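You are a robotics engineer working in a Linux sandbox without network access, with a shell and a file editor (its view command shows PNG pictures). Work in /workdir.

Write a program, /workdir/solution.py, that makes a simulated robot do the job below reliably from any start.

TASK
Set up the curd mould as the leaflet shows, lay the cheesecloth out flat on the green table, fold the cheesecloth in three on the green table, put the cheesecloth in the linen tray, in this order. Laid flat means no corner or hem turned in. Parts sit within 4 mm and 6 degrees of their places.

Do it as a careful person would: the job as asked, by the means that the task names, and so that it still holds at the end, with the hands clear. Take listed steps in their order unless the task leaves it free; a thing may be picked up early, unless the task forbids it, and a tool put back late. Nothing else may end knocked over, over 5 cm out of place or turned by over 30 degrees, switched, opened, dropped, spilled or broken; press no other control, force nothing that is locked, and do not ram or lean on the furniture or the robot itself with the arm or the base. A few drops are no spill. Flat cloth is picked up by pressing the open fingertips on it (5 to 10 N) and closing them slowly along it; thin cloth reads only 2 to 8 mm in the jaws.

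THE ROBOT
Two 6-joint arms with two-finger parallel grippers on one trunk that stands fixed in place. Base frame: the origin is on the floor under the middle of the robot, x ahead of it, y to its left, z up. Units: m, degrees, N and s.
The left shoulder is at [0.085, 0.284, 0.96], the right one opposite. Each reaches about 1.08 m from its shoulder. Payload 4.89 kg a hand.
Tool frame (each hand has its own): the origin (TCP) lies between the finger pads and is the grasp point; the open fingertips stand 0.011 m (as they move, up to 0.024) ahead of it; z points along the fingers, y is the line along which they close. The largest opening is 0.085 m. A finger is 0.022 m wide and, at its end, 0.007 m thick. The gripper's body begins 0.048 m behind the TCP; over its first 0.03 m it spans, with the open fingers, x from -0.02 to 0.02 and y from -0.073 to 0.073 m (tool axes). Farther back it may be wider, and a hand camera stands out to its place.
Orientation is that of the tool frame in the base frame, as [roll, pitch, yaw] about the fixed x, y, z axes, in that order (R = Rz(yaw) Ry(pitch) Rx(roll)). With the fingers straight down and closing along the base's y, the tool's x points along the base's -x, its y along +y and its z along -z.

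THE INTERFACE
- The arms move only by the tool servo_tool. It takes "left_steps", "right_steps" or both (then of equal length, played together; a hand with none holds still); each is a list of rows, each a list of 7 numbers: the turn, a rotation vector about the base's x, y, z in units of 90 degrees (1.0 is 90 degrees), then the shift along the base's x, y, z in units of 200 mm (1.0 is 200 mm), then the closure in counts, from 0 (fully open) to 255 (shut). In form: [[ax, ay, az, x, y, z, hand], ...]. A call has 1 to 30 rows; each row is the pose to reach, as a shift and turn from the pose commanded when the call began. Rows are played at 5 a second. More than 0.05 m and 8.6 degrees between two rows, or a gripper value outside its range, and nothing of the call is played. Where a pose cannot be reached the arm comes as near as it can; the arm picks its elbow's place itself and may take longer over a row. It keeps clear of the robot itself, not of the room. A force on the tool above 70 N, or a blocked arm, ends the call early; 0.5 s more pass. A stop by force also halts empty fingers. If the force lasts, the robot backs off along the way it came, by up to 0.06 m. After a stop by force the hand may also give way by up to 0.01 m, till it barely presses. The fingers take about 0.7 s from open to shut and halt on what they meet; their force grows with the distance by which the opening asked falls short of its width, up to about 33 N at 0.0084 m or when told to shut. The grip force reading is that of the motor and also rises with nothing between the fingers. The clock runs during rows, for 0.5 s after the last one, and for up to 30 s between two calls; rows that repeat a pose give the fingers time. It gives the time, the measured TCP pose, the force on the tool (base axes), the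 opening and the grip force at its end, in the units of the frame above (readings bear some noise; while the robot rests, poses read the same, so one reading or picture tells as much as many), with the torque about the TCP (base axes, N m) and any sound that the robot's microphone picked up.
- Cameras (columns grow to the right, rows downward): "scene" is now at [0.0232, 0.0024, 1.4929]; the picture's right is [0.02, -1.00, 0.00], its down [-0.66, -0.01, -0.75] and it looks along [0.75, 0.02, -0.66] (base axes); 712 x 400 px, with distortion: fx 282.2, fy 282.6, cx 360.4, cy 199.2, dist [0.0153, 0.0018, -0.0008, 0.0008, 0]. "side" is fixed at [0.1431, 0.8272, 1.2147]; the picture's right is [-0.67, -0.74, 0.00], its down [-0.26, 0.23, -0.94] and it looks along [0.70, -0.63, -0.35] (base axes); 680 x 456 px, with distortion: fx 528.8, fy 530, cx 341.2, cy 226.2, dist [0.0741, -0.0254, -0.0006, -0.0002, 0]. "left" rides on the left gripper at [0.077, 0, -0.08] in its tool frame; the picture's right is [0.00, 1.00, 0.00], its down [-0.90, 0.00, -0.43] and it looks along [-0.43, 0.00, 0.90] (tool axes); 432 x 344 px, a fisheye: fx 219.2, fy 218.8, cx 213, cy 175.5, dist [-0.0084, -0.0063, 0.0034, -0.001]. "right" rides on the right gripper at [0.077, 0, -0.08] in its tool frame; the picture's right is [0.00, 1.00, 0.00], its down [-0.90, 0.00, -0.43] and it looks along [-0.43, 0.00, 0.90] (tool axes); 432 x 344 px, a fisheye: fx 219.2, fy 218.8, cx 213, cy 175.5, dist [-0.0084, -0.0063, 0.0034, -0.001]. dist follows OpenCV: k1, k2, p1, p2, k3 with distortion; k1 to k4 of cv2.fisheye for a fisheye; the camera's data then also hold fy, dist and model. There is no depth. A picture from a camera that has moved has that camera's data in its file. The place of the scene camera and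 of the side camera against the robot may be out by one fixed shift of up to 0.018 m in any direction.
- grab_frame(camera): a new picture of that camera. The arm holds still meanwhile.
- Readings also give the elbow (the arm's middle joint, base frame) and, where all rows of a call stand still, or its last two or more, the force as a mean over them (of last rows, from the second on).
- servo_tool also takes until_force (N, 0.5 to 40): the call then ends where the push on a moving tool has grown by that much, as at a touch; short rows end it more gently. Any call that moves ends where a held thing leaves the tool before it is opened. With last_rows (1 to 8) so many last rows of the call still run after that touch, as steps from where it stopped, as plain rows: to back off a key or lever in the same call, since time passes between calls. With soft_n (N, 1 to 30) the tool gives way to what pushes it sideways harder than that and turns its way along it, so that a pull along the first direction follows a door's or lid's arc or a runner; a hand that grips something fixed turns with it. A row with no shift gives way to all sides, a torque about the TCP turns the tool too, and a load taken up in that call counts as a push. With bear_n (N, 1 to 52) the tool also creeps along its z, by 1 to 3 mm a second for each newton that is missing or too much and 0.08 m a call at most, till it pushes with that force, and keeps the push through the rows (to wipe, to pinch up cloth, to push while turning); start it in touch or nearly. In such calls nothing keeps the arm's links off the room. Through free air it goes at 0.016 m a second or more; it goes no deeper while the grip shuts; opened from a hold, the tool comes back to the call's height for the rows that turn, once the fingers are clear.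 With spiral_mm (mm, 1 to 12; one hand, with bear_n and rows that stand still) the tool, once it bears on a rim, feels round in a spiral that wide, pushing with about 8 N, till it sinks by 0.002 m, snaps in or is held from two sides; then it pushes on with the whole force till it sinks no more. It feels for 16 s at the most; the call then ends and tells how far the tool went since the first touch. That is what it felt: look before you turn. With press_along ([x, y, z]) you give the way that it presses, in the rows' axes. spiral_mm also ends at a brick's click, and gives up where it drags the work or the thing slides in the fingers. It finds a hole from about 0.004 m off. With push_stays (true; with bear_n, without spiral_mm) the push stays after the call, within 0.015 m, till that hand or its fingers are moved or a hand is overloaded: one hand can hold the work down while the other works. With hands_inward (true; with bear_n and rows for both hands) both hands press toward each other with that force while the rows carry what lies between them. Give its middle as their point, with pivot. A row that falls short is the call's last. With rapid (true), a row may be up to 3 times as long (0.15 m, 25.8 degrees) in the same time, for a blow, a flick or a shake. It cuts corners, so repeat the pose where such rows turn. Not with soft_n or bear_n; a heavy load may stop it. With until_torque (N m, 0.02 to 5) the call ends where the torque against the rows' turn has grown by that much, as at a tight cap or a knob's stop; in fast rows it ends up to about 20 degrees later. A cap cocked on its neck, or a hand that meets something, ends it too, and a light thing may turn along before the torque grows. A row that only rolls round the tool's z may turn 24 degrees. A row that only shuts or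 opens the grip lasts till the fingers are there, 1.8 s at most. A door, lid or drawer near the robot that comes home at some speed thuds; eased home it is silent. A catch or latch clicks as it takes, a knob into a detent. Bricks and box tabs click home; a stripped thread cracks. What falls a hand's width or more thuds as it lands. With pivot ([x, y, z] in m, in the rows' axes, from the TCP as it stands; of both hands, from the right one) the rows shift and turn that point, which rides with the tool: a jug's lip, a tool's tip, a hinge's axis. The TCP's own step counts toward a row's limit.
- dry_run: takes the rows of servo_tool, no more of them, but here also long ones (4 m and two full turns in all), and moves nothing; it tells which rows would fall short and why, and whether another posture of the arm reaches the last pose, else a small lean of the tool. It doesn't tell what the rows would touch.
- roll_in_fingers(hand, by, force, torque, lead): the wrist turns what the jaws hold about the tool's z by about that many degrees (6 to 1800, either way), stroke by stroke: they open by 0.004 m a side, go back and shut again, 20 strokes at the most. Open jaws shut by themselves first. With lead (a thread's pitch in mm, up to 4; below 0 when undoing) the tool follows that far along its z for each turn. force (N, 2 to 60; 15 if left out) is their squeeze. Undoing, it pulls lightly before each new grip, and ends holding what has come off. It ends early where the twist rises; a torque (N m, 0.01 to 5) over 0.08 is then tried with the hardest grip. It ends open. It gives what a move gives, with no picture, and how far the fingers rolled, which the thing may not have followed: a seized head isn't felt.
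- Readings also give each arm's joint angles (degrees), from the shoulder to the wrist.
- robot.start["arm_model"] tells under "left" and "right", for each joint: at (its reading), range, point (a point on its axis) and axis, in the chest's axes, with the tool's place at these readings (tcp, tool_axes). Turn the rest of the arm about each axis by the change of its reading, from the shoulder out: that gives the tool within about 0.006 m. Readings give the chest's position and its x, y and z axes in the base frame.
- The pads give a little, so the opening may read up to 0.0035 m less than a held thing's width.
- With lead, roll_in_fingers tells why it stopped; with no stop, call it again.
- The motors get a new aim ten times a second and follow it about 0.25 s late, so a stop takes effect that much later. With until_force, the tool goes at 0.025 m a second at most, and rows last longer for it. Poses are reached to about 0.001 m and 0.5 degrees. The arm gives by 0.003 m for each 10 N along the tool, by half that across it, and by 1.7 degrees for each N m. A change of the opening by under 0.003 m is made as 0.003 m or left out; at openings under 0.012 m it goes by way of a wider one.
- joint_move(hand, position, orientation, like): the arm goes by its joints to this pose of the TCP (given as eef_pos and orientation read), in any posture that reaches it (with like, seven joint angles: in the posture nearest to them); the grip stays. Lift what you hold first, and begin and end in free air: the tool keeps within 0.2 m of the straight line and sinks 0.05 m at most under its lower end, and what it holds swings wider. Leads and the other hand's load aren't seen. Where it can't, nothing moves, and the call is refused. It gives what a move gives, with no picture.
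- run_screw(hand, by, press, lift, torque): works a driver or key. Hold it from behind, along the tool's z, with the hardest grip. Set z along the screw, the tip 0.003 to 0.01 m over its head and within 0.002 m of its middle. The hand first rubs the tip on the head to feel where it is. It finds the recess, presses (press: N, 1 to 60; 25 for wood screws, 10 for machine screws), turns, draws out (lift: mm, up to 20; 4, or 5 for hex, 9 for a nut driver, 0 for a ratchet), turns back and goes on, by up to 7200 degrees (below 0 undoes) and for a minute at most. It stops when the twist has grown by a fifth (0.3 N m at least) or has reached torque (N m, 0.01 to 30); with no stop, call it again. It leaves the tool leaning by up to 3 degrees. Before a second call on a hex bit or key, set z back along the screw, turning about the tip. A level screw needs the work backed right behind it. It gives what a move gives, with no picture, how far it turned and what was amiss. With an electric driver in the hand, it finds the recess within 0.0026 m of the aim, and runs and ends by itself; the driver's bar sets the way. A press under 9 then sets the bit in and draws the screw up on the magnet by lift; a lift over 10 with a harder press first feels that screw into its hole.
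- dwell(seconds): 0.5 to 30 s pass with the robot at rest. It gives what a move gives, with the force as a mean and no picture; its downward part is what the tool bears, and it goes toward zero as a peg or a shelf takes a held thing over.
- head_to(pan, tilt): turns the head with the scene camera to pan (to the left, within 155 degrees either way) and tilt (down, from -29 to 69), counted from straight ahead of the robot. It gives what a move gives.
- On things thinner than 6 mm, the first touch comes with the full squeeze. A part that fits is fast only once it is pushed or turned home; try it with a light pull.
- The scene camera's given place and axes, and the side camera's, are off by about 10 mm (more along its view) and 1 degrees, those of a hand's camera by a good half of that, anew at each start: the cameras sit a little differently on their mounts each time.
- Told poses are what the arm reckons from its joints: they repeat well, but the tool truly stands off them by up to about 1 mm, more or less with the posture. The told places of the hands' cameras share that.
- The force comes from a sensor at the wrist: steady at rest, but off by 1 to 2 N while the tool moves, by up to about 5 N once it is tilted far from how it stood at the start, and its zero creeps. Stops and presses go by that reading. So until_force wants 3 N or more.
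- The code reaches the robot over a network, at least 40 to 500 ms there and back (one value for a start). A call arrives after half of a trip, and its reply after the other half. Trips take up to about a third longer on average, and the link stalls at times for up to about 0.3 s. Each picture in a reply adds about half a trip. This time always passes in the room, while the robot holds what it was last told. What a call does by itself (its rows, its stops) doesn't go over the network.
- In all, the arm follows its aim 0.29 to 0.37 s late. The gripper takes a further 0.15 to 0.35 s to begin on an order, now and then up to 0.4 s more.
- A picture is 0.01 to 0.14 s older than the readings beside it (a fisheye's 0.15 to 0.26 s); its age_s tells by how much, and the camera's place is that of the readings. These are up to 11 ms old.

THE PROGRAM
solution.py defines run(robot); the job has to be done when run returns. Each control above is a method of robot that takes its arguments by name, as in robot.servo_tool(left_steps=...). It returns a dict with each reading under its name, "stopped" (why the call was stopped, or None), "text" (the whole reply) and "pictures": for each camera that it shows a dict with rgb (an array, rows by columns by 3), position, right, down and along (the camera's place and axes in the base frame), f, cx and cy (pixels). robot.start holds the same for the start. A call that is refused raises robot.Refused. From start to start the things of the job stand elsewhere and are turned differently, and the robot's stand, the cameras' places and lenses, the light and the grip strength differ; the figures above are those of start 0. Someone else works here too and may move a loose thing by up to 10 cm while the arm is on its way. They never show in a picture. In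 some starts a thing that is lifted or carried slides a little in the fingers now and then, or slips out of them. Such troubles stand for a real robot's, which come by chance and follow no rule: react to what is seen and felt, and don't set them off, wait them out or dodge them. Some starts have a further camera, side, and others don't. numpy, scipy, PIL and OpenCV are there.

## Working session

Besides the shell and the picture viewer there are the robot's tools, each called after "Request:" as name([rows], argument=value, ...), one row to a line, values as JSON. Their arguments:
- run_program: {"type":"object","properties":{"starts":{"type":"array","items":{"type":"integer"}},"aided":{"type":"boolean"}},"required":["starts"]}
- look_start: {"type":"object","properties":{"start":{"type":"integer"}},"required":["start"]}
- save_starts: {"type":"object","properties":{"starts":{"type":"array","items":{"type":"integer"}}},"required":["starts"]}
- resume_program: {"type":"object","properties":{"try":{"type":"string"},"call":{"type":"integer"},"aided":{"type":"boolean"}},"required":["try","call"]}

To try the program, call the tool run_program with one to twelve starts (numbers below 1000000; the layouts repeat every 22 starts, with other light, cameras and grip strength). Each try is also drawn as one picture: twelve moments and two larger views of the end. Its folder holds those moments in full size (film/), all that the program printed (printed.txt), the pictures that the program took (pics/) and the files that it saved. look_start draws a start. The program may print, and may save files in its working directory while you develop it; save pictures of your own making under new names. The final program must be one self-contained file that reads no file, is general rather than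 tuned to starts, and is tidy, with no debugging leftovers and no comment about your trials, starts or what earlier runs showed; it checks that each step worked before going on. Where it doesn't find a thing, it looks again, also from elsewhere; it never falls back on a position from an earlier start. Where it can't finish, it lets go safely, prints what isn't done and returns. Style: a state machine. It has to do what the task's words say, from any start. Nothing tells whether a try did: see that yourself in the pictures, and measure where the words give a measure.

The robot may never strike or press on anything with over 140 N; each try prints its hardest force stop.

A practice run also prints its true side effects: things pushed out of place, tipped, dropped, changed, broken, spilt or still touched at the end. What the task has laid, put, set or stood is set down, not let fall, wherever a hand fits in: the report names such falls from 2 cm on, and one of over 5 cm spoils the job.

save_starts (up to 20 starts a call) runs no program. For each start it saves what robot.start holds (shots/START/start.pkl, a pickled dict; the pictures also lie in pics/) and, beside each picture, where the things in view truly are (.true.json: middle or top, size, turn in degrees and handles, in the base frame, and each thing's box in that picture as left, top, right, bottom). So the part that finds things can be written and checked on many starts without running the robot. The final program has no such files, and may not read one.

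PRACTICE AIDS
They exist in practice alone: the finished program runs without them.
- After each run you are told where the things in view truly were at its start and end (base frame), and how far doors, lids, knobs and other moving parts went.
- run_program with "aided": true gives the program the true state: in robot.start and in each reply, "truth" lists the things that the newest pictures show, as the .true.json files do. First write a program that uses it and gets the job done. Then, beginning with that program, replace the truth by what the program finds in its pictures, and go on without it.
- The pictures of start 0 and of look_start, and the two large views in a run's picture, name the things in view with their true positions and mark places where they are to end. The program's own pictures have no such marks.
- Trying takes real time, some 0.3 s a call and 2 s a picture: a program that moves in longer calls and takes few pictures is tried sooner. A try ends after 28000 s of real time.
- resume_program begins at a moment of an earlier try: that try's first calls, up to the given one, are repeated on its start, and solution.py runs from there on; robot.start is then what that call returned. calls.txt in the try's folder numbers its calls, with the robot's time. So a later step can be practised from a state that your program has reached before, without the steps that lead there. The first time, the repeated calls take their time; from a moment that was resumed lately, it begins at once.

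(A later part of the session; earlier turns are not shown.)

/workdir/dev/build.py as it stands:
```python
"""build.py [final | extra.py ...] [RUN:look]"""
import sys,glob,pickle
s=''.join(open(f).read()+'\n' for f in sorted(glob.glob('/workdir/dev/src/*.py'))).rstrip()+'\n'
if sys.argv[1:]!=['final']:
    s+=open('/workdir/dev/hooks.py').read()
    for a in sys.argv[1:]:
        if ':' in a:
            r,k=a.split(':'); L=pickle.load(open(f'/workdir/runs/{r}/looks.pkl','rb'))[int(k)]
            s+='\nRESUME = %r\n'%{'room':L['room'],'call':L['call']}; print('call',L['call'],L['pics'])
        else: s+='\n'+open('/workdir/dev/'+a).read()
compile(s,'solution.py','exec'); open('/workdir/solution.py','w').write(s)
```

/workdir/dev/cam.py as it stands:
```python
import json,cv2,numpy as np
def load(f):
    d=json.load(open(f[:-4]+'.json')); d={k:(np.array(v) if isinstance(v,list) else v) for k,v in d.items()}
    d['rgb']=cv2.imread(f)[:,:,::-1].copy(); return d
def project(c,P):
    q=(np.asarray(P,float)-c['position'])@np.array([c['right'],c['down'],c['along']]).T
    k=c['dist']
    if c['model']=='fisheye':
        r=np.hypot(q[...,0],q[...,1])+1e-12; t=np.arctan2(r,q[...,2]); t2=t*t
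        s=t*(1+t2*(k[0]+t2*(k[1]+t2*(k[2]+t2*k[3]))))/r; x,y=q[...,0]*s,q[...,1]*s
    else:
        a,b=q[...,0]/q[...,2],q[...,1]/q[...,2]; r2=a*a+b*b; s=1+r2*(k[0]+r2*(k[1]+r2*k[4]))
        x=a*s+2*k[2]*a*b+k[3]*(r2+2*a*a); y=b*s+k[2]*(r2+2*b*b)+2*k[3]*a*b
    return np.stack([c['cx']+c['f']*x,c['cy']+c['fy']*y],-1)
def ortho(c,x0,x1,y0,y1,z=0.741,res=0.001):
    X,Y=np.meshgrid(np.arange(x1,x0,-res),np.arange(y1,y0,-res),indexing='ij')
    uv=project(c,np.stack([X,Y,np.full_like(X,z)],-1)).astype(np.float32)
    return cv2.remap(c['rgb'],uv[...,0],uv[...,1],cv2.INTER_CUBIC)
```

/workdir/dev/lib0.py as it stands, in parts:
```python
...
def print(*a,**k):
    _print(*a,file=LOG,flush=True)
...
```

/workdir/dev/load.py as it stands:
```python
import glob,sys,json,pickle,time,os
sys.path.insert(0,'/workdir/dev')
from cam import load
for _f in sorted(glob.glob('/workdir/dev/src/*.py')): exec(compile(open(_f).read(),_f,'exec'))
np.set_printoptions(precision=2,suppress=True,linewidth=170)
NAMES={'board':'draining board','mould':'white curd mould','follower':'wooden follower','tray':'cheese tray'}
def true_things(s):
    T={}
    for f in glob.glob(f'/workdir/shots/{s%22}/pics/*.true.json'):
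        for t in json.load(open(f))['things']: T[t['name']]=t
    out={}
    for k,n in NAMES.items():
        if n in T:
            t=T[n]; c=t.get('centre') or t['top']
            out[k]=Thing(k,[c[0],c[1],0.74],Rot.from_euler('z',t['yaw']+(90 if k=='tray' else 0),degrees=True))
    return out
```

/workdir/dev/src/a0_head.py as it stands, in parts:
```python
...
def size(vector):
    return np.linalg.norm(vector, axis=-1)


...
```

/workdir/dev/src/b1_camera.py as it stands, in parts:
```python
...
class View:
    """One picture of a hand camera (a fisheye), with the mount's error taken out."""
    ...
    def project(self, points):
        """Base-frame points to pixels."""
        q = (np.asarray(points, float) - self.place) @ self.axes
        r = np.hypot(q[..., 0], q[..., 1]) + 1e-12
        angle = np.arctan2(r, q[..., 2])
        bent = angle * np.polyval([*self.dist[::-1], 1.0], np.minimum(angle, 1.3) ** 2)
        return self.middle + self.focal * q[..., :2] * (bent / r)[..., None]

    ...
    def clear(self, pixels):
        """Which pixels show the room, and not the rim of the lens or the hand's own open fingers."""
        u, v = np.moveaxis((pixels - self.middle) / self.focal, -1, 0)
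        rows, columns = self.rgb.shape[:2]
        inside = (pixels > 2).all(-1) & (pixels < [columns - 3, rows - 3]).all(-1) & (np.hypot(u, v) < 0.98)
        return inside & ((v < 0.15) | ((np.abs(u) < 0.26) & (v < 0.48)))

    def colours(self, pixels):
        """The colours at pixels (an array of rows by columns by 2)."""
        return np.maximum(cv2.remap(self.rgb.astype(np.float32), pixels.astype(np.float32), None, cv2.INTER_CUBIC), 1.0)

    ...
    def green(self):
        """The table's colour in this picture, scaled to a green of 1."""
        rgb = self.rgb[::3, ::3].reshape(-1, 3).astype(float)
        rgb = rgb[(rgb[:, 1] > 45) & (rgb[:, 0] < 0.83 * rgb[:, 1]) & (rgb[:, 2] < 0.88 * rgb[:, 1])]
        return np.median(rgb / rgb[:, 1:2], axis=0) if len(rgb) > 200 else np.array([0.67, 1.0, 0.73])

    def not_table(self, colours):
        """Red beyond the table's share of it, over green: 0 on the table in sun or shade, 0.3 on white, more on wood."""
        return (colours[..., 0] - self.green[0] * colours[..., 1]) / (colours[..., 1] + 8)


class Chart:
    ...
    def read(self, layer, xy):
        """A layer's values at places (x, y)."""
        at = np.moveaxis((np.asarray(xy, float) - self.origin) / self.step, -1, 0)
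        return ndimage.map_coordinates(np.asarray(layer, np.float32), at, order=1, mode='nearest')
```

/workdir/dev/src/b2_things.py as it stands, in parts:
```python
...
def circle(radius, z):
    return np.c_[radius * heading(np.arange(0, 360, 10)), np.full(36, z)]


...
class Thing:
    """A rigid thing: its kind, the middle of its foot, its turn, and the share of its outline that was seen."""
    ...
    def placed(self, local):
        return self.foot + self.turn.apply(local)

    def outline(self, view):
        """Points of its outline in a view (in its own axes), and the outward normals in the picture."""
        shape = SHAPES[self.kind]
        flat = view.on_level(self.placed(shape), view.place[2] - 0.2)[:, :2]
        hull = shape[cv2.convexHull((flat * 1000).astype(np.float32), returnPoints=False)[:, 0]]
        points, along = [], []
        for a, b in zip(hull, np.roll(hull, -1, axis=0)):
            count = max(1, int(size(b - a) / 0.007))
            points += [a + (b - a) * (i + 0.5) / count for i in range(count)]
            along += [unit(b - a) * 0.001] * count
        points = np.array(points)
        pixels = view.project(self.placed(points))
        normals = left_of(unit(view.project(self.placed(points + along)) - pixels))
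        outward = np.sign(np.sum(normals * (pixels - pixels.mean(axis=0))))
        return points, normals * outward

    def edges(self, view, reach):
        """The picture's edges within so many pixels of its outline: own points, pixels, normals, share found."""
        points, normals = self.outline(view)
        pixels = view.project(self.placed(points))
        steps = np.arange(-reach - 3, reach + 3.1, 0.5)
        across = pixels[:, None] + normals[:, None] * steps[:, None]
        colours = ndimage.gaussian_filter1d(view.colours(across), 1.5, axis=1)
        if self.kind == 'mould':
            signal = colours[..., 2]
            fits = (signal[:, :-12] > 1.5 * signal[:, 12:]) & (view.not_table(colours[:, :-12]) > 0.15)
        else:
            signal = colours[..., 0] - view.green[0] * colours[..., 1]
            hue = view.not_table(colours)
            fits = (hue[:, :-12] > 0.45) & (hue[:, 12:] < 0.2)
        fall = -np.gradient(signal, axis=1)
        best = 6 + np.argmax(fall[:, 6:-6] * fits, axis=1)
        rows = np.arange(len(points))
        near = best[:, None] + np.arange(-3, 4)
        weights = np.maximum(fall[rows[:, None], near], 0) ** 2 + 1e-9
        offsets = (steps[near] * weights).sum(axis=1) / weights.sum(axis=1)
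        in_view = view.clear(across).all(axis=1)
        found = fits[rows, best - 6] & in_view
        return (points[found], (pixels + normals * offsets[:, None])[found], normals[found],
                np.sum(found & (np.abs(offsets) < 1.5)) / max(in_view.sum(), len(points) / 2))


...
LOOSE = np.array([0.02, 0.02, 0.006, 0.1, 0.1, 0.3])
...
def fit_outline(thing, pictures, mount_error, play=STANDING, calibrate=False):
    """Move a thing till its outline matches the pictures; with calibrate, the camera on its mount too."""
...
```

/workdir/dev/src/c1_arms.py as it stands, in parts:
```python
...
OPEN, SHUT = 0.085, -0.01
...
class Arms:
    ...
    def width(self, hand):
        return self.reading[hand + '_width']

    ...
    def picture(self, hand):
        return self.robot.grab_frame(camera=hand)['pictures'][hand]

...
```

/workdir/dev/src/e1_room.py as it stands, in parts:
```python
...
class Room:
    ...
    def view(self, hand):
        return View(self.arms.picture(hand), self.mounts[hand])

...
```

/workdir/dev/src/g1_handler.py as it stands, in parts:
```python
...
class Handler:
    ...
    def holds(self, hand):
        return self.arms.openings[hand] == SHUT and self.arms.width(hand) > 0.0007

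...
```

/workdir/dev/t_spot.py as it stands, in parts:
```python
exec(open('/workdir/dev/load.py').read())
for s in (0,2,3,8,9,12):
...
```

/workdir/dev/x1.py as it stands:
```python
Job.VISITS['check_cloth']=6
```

View /workdir/v/a.png

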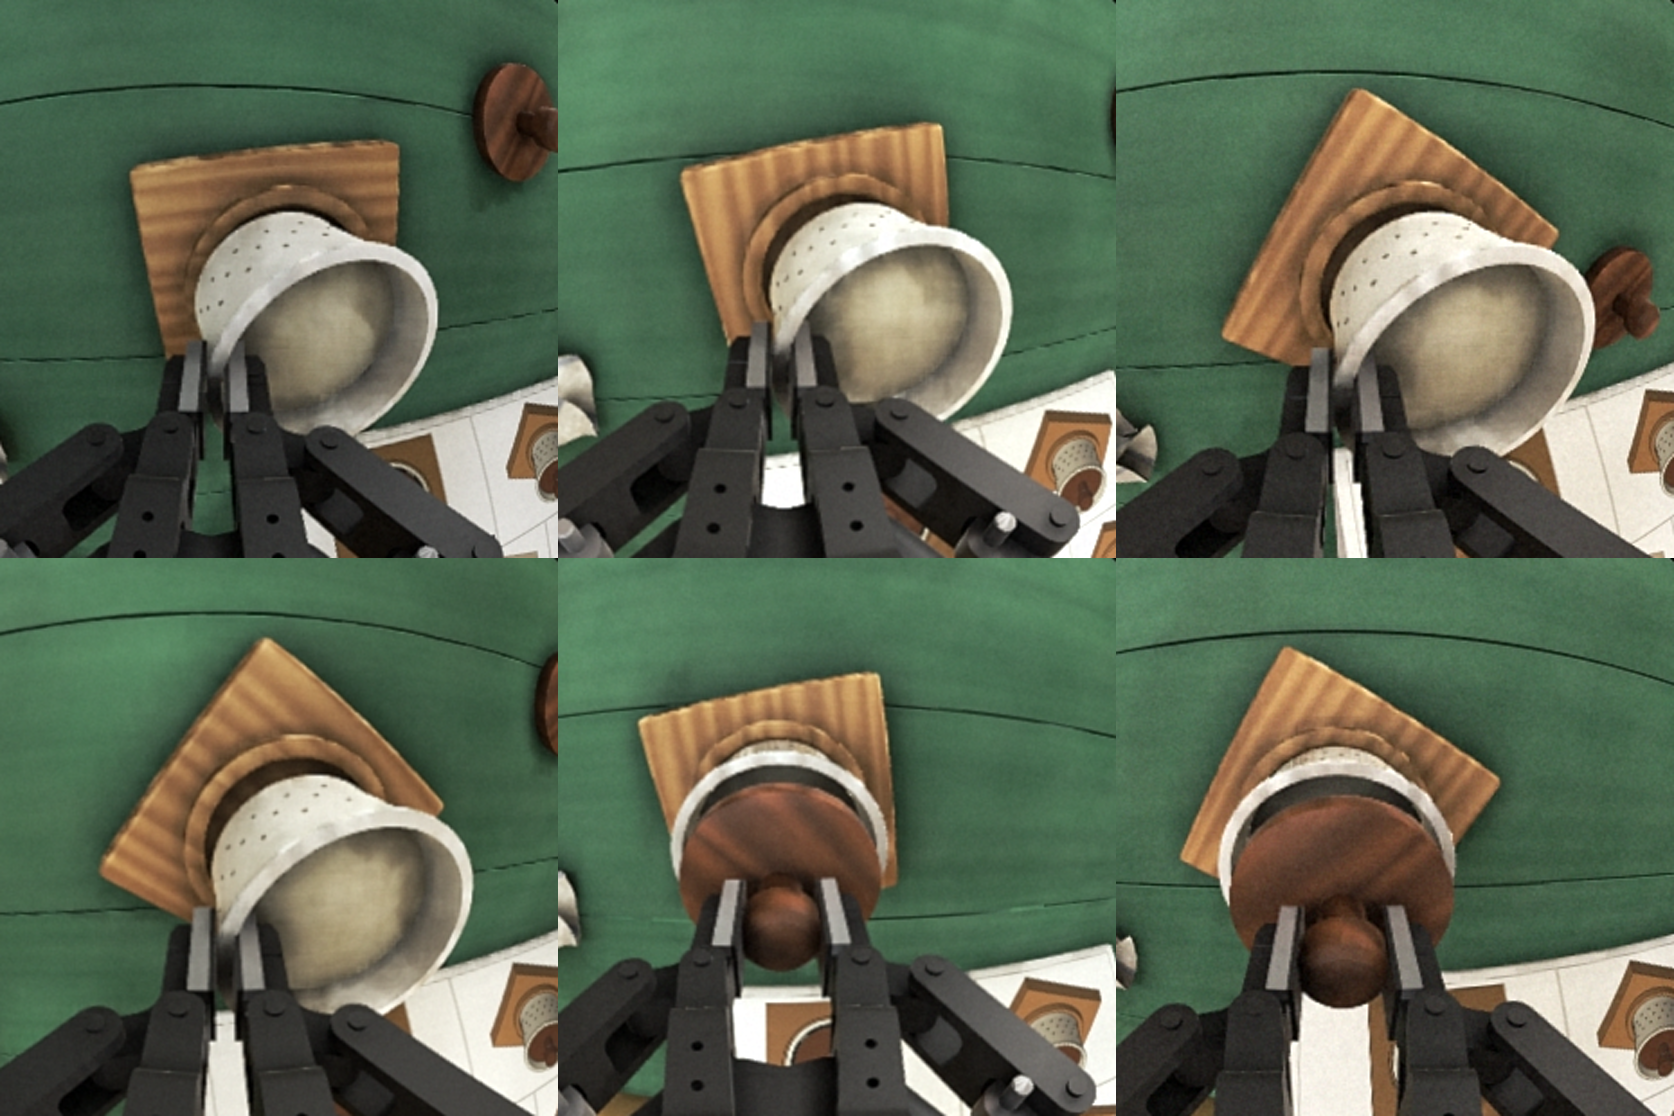

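```bash
cd /workdir; python - <<'E'
import re
def sub(f,a,b,n=1):
    s=open(f).read(); assert a in s,(f,a); open(f,'w').write(s.replace(a,b))
f='dev/src/b1_camera.py'
sub(f,'''and not the rim of the lens or the hand's own open fingers."""''','''and not the rim of the lens or the hand's own fingers."""''')
sub(f,"""        return inside & ((v < 0.15) | ((np.abs(u) < 0.26) & (v < 0.48)))""",
"""        beside = (np.abs(u) > 0.2) & (v < 0.37) if self.picture.get('shut') else (np.abs(u) < 0.26) & (v < 0.48)
        return inside & ((v < 0.15) | beside)""")
f='dev/src/c1_arms.py'
sub(f,"""        return self.robot.grab_frame(camera=hand)['pictures'][hand]""","""        return {**self.robot.grab_frame(camera=hand)['pictures'][hand], 'shut': self.width(hand) < 0.04}""")
f='dev/src/b2_things.py'
sub(f,"""            count = max(1, int(size(b - a) / 0.007))
""","""            count = max(1, int(size(b - a) / 0.007)) if self.kind != 'mould' or a[2] == b[2] else 0
""")
sub(f,"""        else:
            signal = colours[..., 0] - view.green[0] * colours[..., 1]
            hue = view.not_table(colours)
            fits = (hue[:, :-12] > 0.45) & (hue[:, 12:] < 0.2)""","""        else:
            signal = colours[..., 0] - (1.0 if view.picture.get('shut') else view.green[0]) * colours[..., 1]
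            hue = view.not_table(colours)
            fits = (hue[:, :-12] > 0.5) & (hue[:, 12:] < (0.42 if view.picture.get('shut') else 0.2))""")
sub(f,"""        return (points[found], (pixels + normals * offsets[:, None])[found], normals[found],
                np.sum(found & (np.abs(offsets) < 1.5)) / max(in_view.sum(), len(points) / 2))""",
"""        close = np.abs(offsets) < max(1.5, 0.3 / size(self.foot - view.place))
        return (points[found], (pixels + normals * offsets[:, None])[found], normals[found],
                np.sum(found & close) / max(in_view.sum(), len(points) / 2))""")
sub('dev/src/g1_handler.py',"self.arms.openings[hand] == SHUT and","self.arms.openings[hand] < 0 and")
E
cat > dev/t_held.py <<'E'
exec(open('/workdir/dev/load.py').read())
import re
T=[]
for s,n,k in [(6,52,'mould'),(6,56,'mould'),(1,52,'mould'),(1,56,'mould'),(3,52,'mould'),(4,52,'mould'),(2,52,'mould'),(1,85,'follower'),(3,70,'follower'),(4,76,'follower'),(2,72,'follower'),(6,68,'mould')]:
    L=pickle.load(open(f'runs/021_start{s}/looks.pkl','rb'))[0]['room']; e=np.array(L['mounts']['left'][1]); b=L['things']['board'][2]
    p=load(f'runs/021_start{s}/pics/{n:03d}_left.png'); p['shut']=True
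    t=Thing(k,[b[0],b[1],0.777 if k=='mould' else 0.827])
    x,_=fit_outline(t,[p],e,LOOSE); print(s,n,(x.foot-t.foot)*1000,np.degrees(x.up[:2]),round(x.seen,2))
    v=View(p,e); im=cv2.resize(p['rgb'][:,:,::-1],None,fx=2,fy=2,interpolation=cv2.INTER_CUBIC)
    for q in v.project(x.placed(x.outline(v)[0])): cv2.circle(im,tuple(np.round(q*2+.5).astype(int)),2,(0,0,255),-1)
    for q in x.edges(v,3)[1]: cv2.circle(im,tuple(np.round(q*2+.5).astype(int)),1,(255,255,0),-1)
    T.append(im[230:590,300:720])
cv2.imwrite('v/a.png',np.vstack([np.hstack(T[i:i+4]) for i in (0,4,8)]))
E
python dev/t_held.py
```

```text
6 52 [-2.16 -6.83 -5.56] [1.2  6.26] 1.0
6 56 [-2.28 -5.86 -5.8 ] [1.27 5.77] 1.0
1 52 [-0.39  1.4   1.3 ] [ 0.65 -0.29] 1.0
1 56 [ 2.42  0.07 -7.48] [1.86 7.28] 1.0
3 52 [-1.08  0.8   0.54] [0.41 0.27] 0.95
4 52 [ 2.1  -0.17  0.37] [-0.25  1.02] 1.0
2 52 [ 1.47 -1.69 -0.73] [-0.08  0.46] 0.96
1 85 [-0.29 -0.12 -0.38] [-4.26  1.04] 0.64
3 70 [ 0.51  1.58 -1.55] [-6.95  0.45] 0.89
4 76 [ 4.31 -1.44 -1.07] [-8.55  1.16] 0.93
2 72 [1.93 0.1  0.78] [-8.59  0.15] 0.54
6 68 [ 1.13 -0.29 -7.57] [2.67 6.91] 1.0
```

View /workdir/v/a.png

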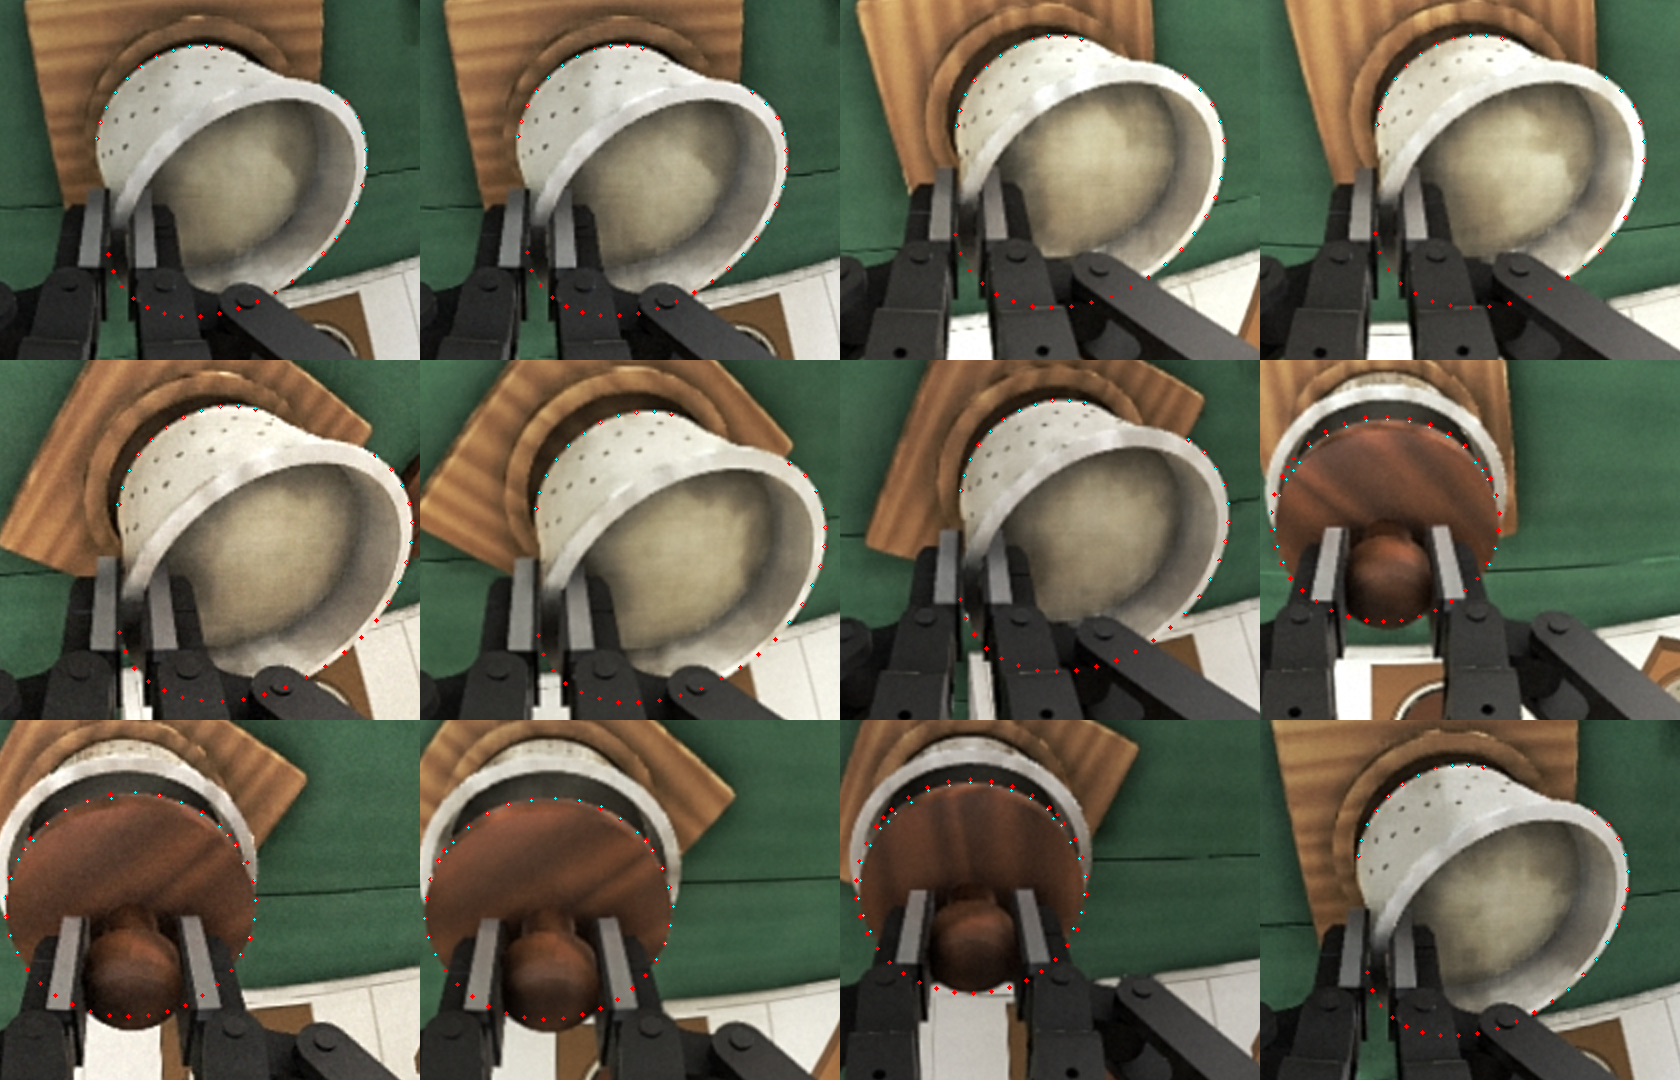

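```bash
cd /workdir && ls && wc -l dev/src/*.py dev/hooks.py dev/build.py dev/x1.py && cat dev/src/a0_head.py dev/src/b1_camera.py
```

```text
dev
pics
runs
shots
solution.py
start0
v
   36 dev/src/a0_head.py
   75 dev/src/b1_camera.py
  147 dev/src/b2_things.py
  169 dev/src/c1_arms.py
  147 dev/src/d1_cloth.py
  166 dev/src/e1_room.py
  132 dev/src/f1_parts.py
  194 dev/src/g1_handler.py
   96 dev/src/h1_job.py
   96 dev/hooks.py
   11 dev/build.py
    1 dev/x1.py
 1270 total
import collections
import functools
import itertools

import cv2
import numpy as np
from scipy import ndimage
from scipy.optimize import least_squares
from scipy.spatial.transform import Rotation as Rot


def unit(vector):
    vector = np.asarray(vector, float)
    return vector / (np.linalg.norm(vector, axis=-1, keepdims=True) + 1e-12)


def size(vector):
    return np.linalg.norm(vector, axis=-1)


def heading(degrees):
    """The level unit vector at this angle from x."""
    return np.stack([np.cos(np.radians(degrees)), np.sin(np.radians(degrees))], -1)


def bearing(vector):
    return np.degrees(np.arctan2(vector[1], vector[0]))


def left_of(vector):
    return np.stack([-vector[..., 1], vector[..., 0]], -1)


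def wrap(degrees, period=360):
    return (degrees + period / 2) % period - period / 2


# ---------------------------------------------------------------- pictures

class View:
    """One picture of a hand camera (a fisheye), with the mount's error taken out."""

    def __init__(self, picture, mount_error=np.zeros(6)):
        self.picture = picture
        self.rgb = np.asarray(picture['rgb'])
        self.focal = np.array([picture['f'], picture['fy']])
        self.middle = np.array([picture['cx'], picture['cy']])
        self.dist = np.array(picture['dist'], float)
        told = Rot.from_matrix(np.array([picture[k] for k in ('right', 'down', 'along')]).T)
        self.place = np.array(picture['position']) + told.apply(mount_error[3:])
        self.axes = (told * Rot.from_rotvec(mount_error[:3])).as_matrix()

    def project(self, points):
        """Base-frame points to pixels."""
        q = (np.asarray(points, float) - self.place) @ self.axes
        r = np.hypot(q[..., 0], q[..., 1]) + 1e-12
        angle = np.arctan2(r, q[..., 2])
        bent = angle * np.polyval([*self.dist[::-1], 1.0], np.minimum(angle, 1.3) ** 2)
        return self.middle + self.focal * q[..., :2] * (bent / r)[..., None]

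    def on_level(self, points, z):
        """Where the rays through these points meet the level z."""
        rays = np.asarray(points, float) - self.place
        return self.place + rays * ((z - self.place[2]) / rays[..., 2])[..., None]

    def clear(self, pixels):
        """Which pixels show the room, and not the rim of the lens or the hand's own fingers."""
        u, v = np.moveaxis((pixels - self.middle) / self.focal, -1, 0)
        rows, columns = self.rgb.shape[:2]
        inside = (pixels > 2).all(-1) & (pixels < [columns - 3, rows - 3]).all(-1) & (np.hypot(u, v) < 0.98)
        beside = (np.abs(u) > 0.2) & (v < 0.37) if self.picture.get('shut') else (np.abs(u) < 0.26) & (v < 0.48)
        return inside & ((v < 0.15) | beside)

    def colours(self, pixels):
        """The colours at pixels (an array of rows by columns by 2)."""
        return np.maximum(cv2.remap(self.rgb.astype(np.float32), pixels.astype(np.float32), None, cv2.INTER_CUBIC), 1.0)

    def sample(self, points):
        """The colours at base-frame points (an array of rows by columns by 3), and which are in view."""
        pixels = self.project(points)
        return self.colours(pixels), self.clear(pixels)

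    def green(self):
        """The table's colour in this picture, scaled to a green of 1."""
        rgb = self.rgb[::3, ::3].reshape(-1, 3).astype(float)
        rgb = rgb[(rgb[:, 1] > 45) & (rgb[:, 0] < 0.83 * rgb[:, 1]) & (rgb[:, 2] < 0.88 * rgb[:, 1])]
        return np.median(rgb / rgb[:, 1:2], axis=0) if len(rgb) > 200 else np.array([0.67, 1.0, 0.73])

    def not_table(self, colours):
        """Red beyond the table's share of it, over green: 0 on the table in sun or shade, 0.3 on white, more on wood."""
        return (colours[..., 0] - self.green[0] * colours[..., 1]) / (colours[..., 1] + 8)


class Chart:
    """A level grid seen from above: rows run along x, columns along y."""

    def __init__(self, x0, x1, y0, y1, z, step):
        self.origin, self.z, self.step = np.array([x0, y0]), z, step
        x, y = np.meshgrid(np.arange(x0, x1, step), np.arange(y0, y1, step), indexing='ij')
        self.points = np.dstack([x, y, np.full_like(x, z)])
        self.xy = self.points[..., :2]

    def place(self, pixels):
        """(column, row) to (x, y)."""
        return self.origin + np.asarray(pixels, float)[..., ::-1] * self.step

    def read(self, layer, xy):
        """A layer's values at places (x, y)."""
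        at = np.moveaxis((np.asarray(xy, float) - self.origin) / self.step, -1, 0)
        return ndimage.map_coordinates(np.asarray(layer, np.float32), at, order=1, mode='nearest')
```

```bash
cd /workdir && cat dev/src/b2_things.py dev/src/c1_arms.py
```

```text
# ---------------------------------------------------------------- rigid things

def circle(radius, z):
    return np.c_[radius * heading(np.arange(0, 360, 10)), np.full(36, z)]


def block(length, width, low, high):
    return np.array([[x * length / 2, y * width / 2, z] for x in (-1, 1) for y in (-1, 1) for z in (low, high)])


SHAPES = {                               # convex bodies as they show in a picture, standing on z = 0
    'board': block(0.131, 0.131, 0.003, 0.018),
    'mould': np.r_[circle(0.0395, 0.002), circle(0.0472, 0.059)],
    'follower': np.r_[circle(0.039, 0.011), circle(0.039, 0.013)],
    'tray': block(0.40, 0.211, 0.004, 0.028),
}


class Thing:
    """A rigid thing: its kind, the middle of its foot, its turn, and the share of its outline that was seen."""

    def __init__(self, kind, foot, turn=Rot.identity(), seen=0.0):
        self.kind, self.foot, self.turn, self.seen = kind, np.array(foot, float), turn, seen
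        self.xy = self.foot[:2]
        self.yaw = bearing(turn.apply([1, 0, 0]))
        self.up = turn.apply([0, 0, 1])
        self.tilt = np.degrees(np.arccos(min(self.up[2], 1.0)))

    def moved(self, change):
        """Shifted by change[:3] and turned about its foot by the rotation vector change[3:6]."""
        return Thing(self.kind, self.foot + change[:3], Rot.from_rotvec(change[3:6]) * self.turn)

    def placed(self, local):
        return self.foot + self.turn.apply(local)

    def outline(self, view):
        """Points of its outline in a view (in its own axes), and the outward normals in the picture."""
        shape = SHAPES[self.kind]
        flat = view.on_level(self.placed(shape), view.place[2] - 0.2)[:, :2]
        hull = shape[cv2.convexHull((flat * 1000).astype(np.float32), returnPoints=False)[:, 0]]
        points, along = [], []
        for a, b in zip(hull, np.roll(hull, -1, axis=0)):
            count = max(1, int(size(b - a) / 0.007)) if self.kind != 'mould' or a[2] == b[2] else 0
            points += [a + (b - a) * (i + 0.5) / count for i in range(count)]
            along += [unit(b - a) * 0.001] * count
        points = np.array(points)
        pixels = view.project(self.placed(points))
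        normals = left_of(unit(view.project(self.placed(points + along)) - pixels))
        outward = np.sign(np.sum(normals * (pixels - pixels.mean(axis=0))))
        return points, normals * outward

    def edges(self, view, reach):
        """The picture's edges within so many pixels of its outline: own points, pixels, normals, share found."""
        points, normals = self.outline(view)
        pixels = view.project(self.placed(points))
        steps = np.arange(-reach - 3, reach + 3.1, 0.5)
        across = pixels[:, None] + normals[:, None] * steps[:, None]
        colours = ndimage.gaussian_filter1d(view.colours(across), 1.5, axis=1)
        if self.kind == 'mould':
            signal = colours[..., 2]
            fits = (signal[:, :-12] > 1.5 * signal[:, 12:]) & (view.not_table(colours[:, :-12]) > 0.15)
        else:
            signal = colours[..., 0] - (1.0 if view.picture.get('shut') else view.green[0]) * colours[..., 1]
            hue = view.not_table(colours)
            fits = (hue[:, :-12] > 0.5) & (hue[:, 12:] < (0.42 if view.picture.get('shut') else 0.2))
        fall = -np.gradient(signal, axis=1)
        best = 6 + np.argmax(fall[:, 6:-6] * fits, axis=1)
        rows = np.arange(len(points))
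        near = best[:, None] + np.arange(-3, 4)
        weights = np.maximum(fall[rows[:, None], near], 0) ** 2 + 1e-9
        offsets = (steps[near] * weights).sum(axis=1) / weights.sum(axis=1)
        in_view = view.clear(across).all(axis=1)
        found = fits[rows, best - 6] & in_view
        close = np.abs(offsets) < max(1.5, 0.3 / size(self.foot - view.place))
        return (points[found], (pixels + normals * offsets[:, None])[found], normals[found],
                np.sum(found & close) / max(in_view.sum(), len(points) / 2))


STANDING = np.array([0.05, 0.05, 1e-4, 1e-3, 1e-3, 0.3])      # how far a fit may shift and turn a thing
LOOSE = np.array([0.02, 0.02, 0.006, 0.1, 0.1, 0.3])
MOUNT_PLAY = np.array([0.009, 0.009, 0.009, 0.005, 0.005, 0.009])


def fit_outline(thing, pictures, mount_error, play=STANDING, calibrate=False):
    """Move a thing till its outline matches the pictures; with calibrate, the camera on its mount too."""
    guess = np.r_[np.zeros(7), mount_error if calibrate else []]

    def unpack(guess):
        error = guess[7:] if calibrate else mount_error
        return thing.moved(guess[:6]), [View(picture, error) for picture in pictures], error

    def misses(guess, edges):
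        moved, views, error = unpack(guess)
        out = [guess[:6] / play, guess[6:7] / 0.0003, error / MOUNT_PLAY]
        for view, (points, pixels, normals, _) in zip(views, edges):
            if len(points):
                out.append(((view.project(moved.placed(points)) - pixels) * normals).sum(axis=1) + 1000 * guess[6])
        return np.concatenate(out)

    for reach in (14, 8, 4, 3):
        moved, views, _ = unpack(guess)
        edges = [moved.edges(view, reach) for view in views]
        guess = least_squares(misses, guess, args=(edges,), loss='cauchy', f_scale=reach / 4, x_scale='jac',
                              max_nfev=20).x
    moved, views, error = unpack(guess)
    moved.seen = min(moved.edges(view, 3)[3] for view in views)
    return moved, error


def colour_layers(view, chart):
    """Where a chart shows bare table, wood and white, and where it is in view."""
    colours, seen = view.sample(chart.points)
    hue, blue = view.not_table(colours), colours[..., 2] / colours[..., 1] - view.green[2]
    table = seen & (np.abs(hue) < 0.15) & (np.abs(blue) < 0.14)
    return table, seen & (hue > 0.55), seen & (hue > 0.15) & (hue < 0.55) & (blue > 0.03), seen


def guesses(kind, view, level, count=3):
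    """The likeliest places of a thing: its colour within its footprint, and green table all round."""
    shape = SHAPES[kind]
    x, y = view.place[:2]
    chart = Chart(x - 0.4, x + 0.5, y - 0.5, y + 0.5, level + shape[:, 2].mean(), 0.005)
    table, wood, white, seen = colour_layers(view, chart)
    inner, outer = ((layer + 0.5 * ~seen).astype(np.float32) for layer in (white if kind == 'mould' else wood, table))
    half = np.abs(shape[:, :2]).max(axis=0)
    span = np.arange(-(size(half) // chart.step) - 6, size(half) // chart.step + 7) * chart.step
    grid = np.dstack(np.meshgrid(span, span, indexing='ij'))
    yaws = {'board': np.arange(0, 90, 7.5), 'tray': np.arange(-90, 90, 4.0)}.get(kind, [0.0])
    scores = []
    for yaw in yaws:
        local = np.abs(np.dstack([grid @ heading(yaw), grid @ heading(yaw + 90)]))
        beyond = (local - half).max(axis=2) if len(yaws) > 1 else size(local) - half[0]
        inside, around = beyond < -0.003, (beyond > 0.006) & (beyond < 0.025)
        scores.append(cv2.filter2D(inner, -1, inside / inside.sum()) + cv2.filter2D(outer, -1, around / around.sum()))
    best = np.max(scores, axis=0)
    peaks = np.argwhere((best == ndimage.maximum_filter(best, 9)) & (best > 1.45))
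    peaks = sorted(peaks, key=lambda peak: -best[tuple(peak)])[:count]
    return [Thing(kind, [*chart.xy[i, j], level],
                  Rot.from_euler('z', yaws[int(np.argmax([score[i, j] for score in scores]))], degrees=True))
            for i, j in peaks]


def spot(kind, picture, mount_error, level):
    """The thing of this kind that stands on the table in a picture, or None."""
    fits = [fit_outline(guess, [picture], mount_error)[0] for guess in guesses(kind, View(picture, mount_error), level)]
    return max((fit for fit in fits if fit.seen > 0.62), key=lambda fit: fit.seen, default=None)

# ---------------------------------------------------------------- arms

HANDS = ('left', 'right')
SIDE = {'left': 1, 'right': -1}
OTHER = {'left': 'right', 'right': 'left'}
TIP = 0.0237                             # the shut fingertips stand this far ahead of the TCP
OPEN, SHUT = 0.085, -0.01
FINGERS_DOWN = Rot.from_euler('xyz', [180, 0, 180], degrees=True)
PRESS = dict(bear_n=7, press_along=[0, 0, -1])


class Blocked(Exception):
    """An arm didn't get where it was sent."""


class Pose:
    """A hand's pose: where its shut fingertips are, its yaw (0: closing along y, camera toward the robot),
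    the level direction in which the fingers lean (its length in degrees), and the opening."""

    def __init__(self, tip, yaw=0.0, lean=(0.0, 0.0), opening=OPEN):
        self.tip, self.yaw, self.lean, self.opening = np.array(tip, float), yaw, np.array(lean, float), opening
        self.turn = (Rot.from_rotvec([self.lean[1], -self.lean[0], 0], degrees=True)
                     * Rot.from_euler('z', yaw, degrees=True) * FINGERS_DOWN)
        self.along = self.turn.apply([0, 0, 1])
        self.tcp = self.tip - TIP * self.along

    @staticmethod
    def of(tcp, turn, opening, near_yaw):
        along = turn.apply([0, 0, 1])
        lean = unit(along[:2]) * np.degrees(np.arccos(min(-along[2], 1.0)))
        yaw = np.degrees((Pose(tcp, 0, lean).turn.inv() * turn).as_rotvec()[2])
        return Pose(tcp + TIP * along, near_yaw + wrap(-yaw - near_yaw), lean, opening)

    def but(self, **changes):
        return Pose(**{**dict(tip=self.tip, yaw=self.yaw, lean=self.lean, opening=self.opening), **changes})

    def shifted(self, xy=(0, 0), z=0.0):
        return self.but(tip=self.tip + [*xy, z])

    def at_height(self, z):
        return self.but(tip=[*self.tip[:2], z])

    def toward(self, other, share):
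        return Pose(*(a + (b - a) * share for a, b in ((self.tip, other.tip), (self.yaw, other.yaw),
                                                       (self.lean, other.lean), (self.opening, other.opening))))

    def balls(self):
        """The hand as balls: their middles and radii. The first four are the fingers."""
        half = max(self.opening, 0) / 2
        balls = np.array([[0, half + 0.003, 0.012, 0.011], [0, -half - 0.003, 0.012, 0.011],
                          [0, half + 0.013, -0.02, 0.015], [0, -half - 0.013, -0.02, 0.015],
                          [0, 0.053, -0.063, 0.022], [0, -0.053, -0.063, 0.022], [0.08, 0, -0.095, 0.028],
                          [0, 0, -0.1, 0.045], [0, 0, -0.16, 0.048], [0, 0, -0.24, 0.06]])
        return self.tcp + self.turn.apply(balls[:, :3]), balls[:, 3]


def shoulder(hand):
    """Where the arm's first two axes cross."""
    return np.array([0.06, 0.42 * SIDE[hand], 0.96])


def within_reach(hand, pose):
    """Whether the elbow stays bent and the last joint off its stops."""
    wrist = pose.tcp - 0.242 * pose.along - shoulder(hand)
    plane = bearing(wrist) + SIDE[hand] * np.degrees(np.arcsin(min(0.134 / size(wrist[:2]), 1.0)))
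    across = np.r_[heading(plane + 90), 0]
    forearm = wrist - across * (wrist @ across) - 0.1 * unit(np.cross(pose.along, across))
    return size(forearm) < 0.8 and abs(pose.yaw - plane) < 160


def reaching(hand, pose, level=False):
    """The pose with the least lean that the arm reaches, or None. With level, the fingertips stay equally high."""
    outward = unit((pose.tip - shoulder(hand))[:2])
    way = heading(pose.yaw) * np.sign(heading(pose.yaw) @ outward) if level else outward
    for lean in range(0, 27 if level else 66, 2):
        leaned = pose.but(lean=pose.lean + way * lean)
        if within_reach(hand, leaned):
            return leaned
    return None


def gap_between(one, other):
    (a, radius_a), (b, radius_b) = one.balls(), other.balls()
    return (size(a[:, None] - b) - radius_a[:, None] - radius_b).min()


class Solid:
    """An upright block with rounded corners that the hands keep off."""

    def __init__(self, xy, top, half=(0.0, 0.0), yaw=0.0, radius=0.0):
        self.xy, self.top, self.half, self.yaw, self.radius = np.array(xy), top, np.array(half), yaw, radius

    def beside(self, xy):
        """How far places lie outside its footprint."""
        local = np.abs((np.asarray(xy) - self.xy) @ heading(np.array([self.yaw, self.yaw + 90])).T) - self.half
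        return size(np.maximum(local, 0)) + np.minimum(local.max(axis=-1), 0) - self.radius

    def distance(self, points):
        beyond = np.stack([self.beside(points[:, :2]), points[:, 2] - self.top], -1)
        return size(np.maximum(beyond, 0)) + np.minimum(beyond.max(axis=-1), 0)


def room_for(pose, solids, level):
    """The least gap between the hand and the solids, or between its body and the table."""
    middles, radii = pose.balls()
    return min([(solid.distance(middles) - radii).min() for solid in solids] + [(middles[:, 2] - radii)[4:].min() - level])


class Arms:
    """Moves the hands through poses and keeps the newest readings."""

    def __init__(self, robot):
        self.robot, self.reading = robot, robot.start
        self.yaws = {hand: 0.0 for hand in HANDS}
        self.openings = {hand: SHUT if self.width(hand) < 0.013 else self.width(hand) for hand in HANDS}

    def width(self, hand):
        return self.reading[hand + '_width']

    def force(self, hand):
        return np.array(self.reading[hand + '_wrist_force'])

    def pose(self, hand):
        turn = Rot.from_euler('xyz', self.reading[hand + '_orientation'], degrees=True)
        return Pose.of(np.array(self.reading[hand + '_eef_pos']), turn, self.openings[hand], self.yaws[hand])

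    def picture(self, hand):
        return {**self.robot.grab_frame(camera=hand)['pictures'][hand], 'shut': self.width(hand) < 0.04}

    def go(self, *legs, **options):
        """Play legs, each a dict of poses by hand, with 'step' (m a row) and 'rows' (at least) if wanted.
        Returns whether a touch asked for by until_force ended it."""
        hands = [hand for hand in HANDS if any(hand in leg for leg in legs)]
        path = [{hand: self.pose(hand) for hand in hands}]
        for leg in legs:
            ends = {hand: (path[-1][hand], leg.get(hand, path[-1][hand])) for hand in hands}
            rows = max(leg.get('rows', 1), *(int(np.ceil(max(
                max(size(b.tip - a.tip), size(b.tcp - a.tcp)) / leg.get('step', 0.044),
                np.hypot(b.yaw - a.yaw, size(b.lean - a.lean)) / 7.5))) for a, b in ends.values()))
            path += [{hand: a.toward(b, (i + 1) / rows) for hand, (a, b) in ends.items()} for i in range(rows)]
        for first in range(1, len(path), 30):
            if self.play(path[first:first + 30], options):
                return True
        return False

    def play(self, path, options):
        steps = {}
        for hand in path[0]:
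            now = self.pose(hand)
            steps[hand + '_steps'] = [
                [*map(float, (row[hand].turn * now.turn.inv()).as_rotvec(degrees=True) / 90),
                 *map(float, (row[hand].tcp - now.tcp) / 0.2),
                 float(np.interp(row[hand].opening, [SHUT, 0.005, 0.036, 0.0675, OPEN], [255, 217, 148, 54, 0]))]
                for row in path]
        self.reading = self.robot.servo_tool(**steps, **options)
        missed = 0.0
        for hand, aim in path[-1].items():
            self.yaws[hand], self.openings[hand] = aim.yaw, aim.opening
            off = self.pose(hand).tip - aim.tip
            missed = max(missed, size(off[:2] if 'bear_n' in options else off))
        if self.reading['stopped'] and 'until_force' in options:
            return True
        if missed > 0.015:
            raise Blocked(self.reading['stopped'] or 'out of reach')
        return False

    def stay(self, hands, rows, **options):
        return self.go({**{hand: self.pose(hand) for hand in hands}, 'rows': rows}, **options)
```

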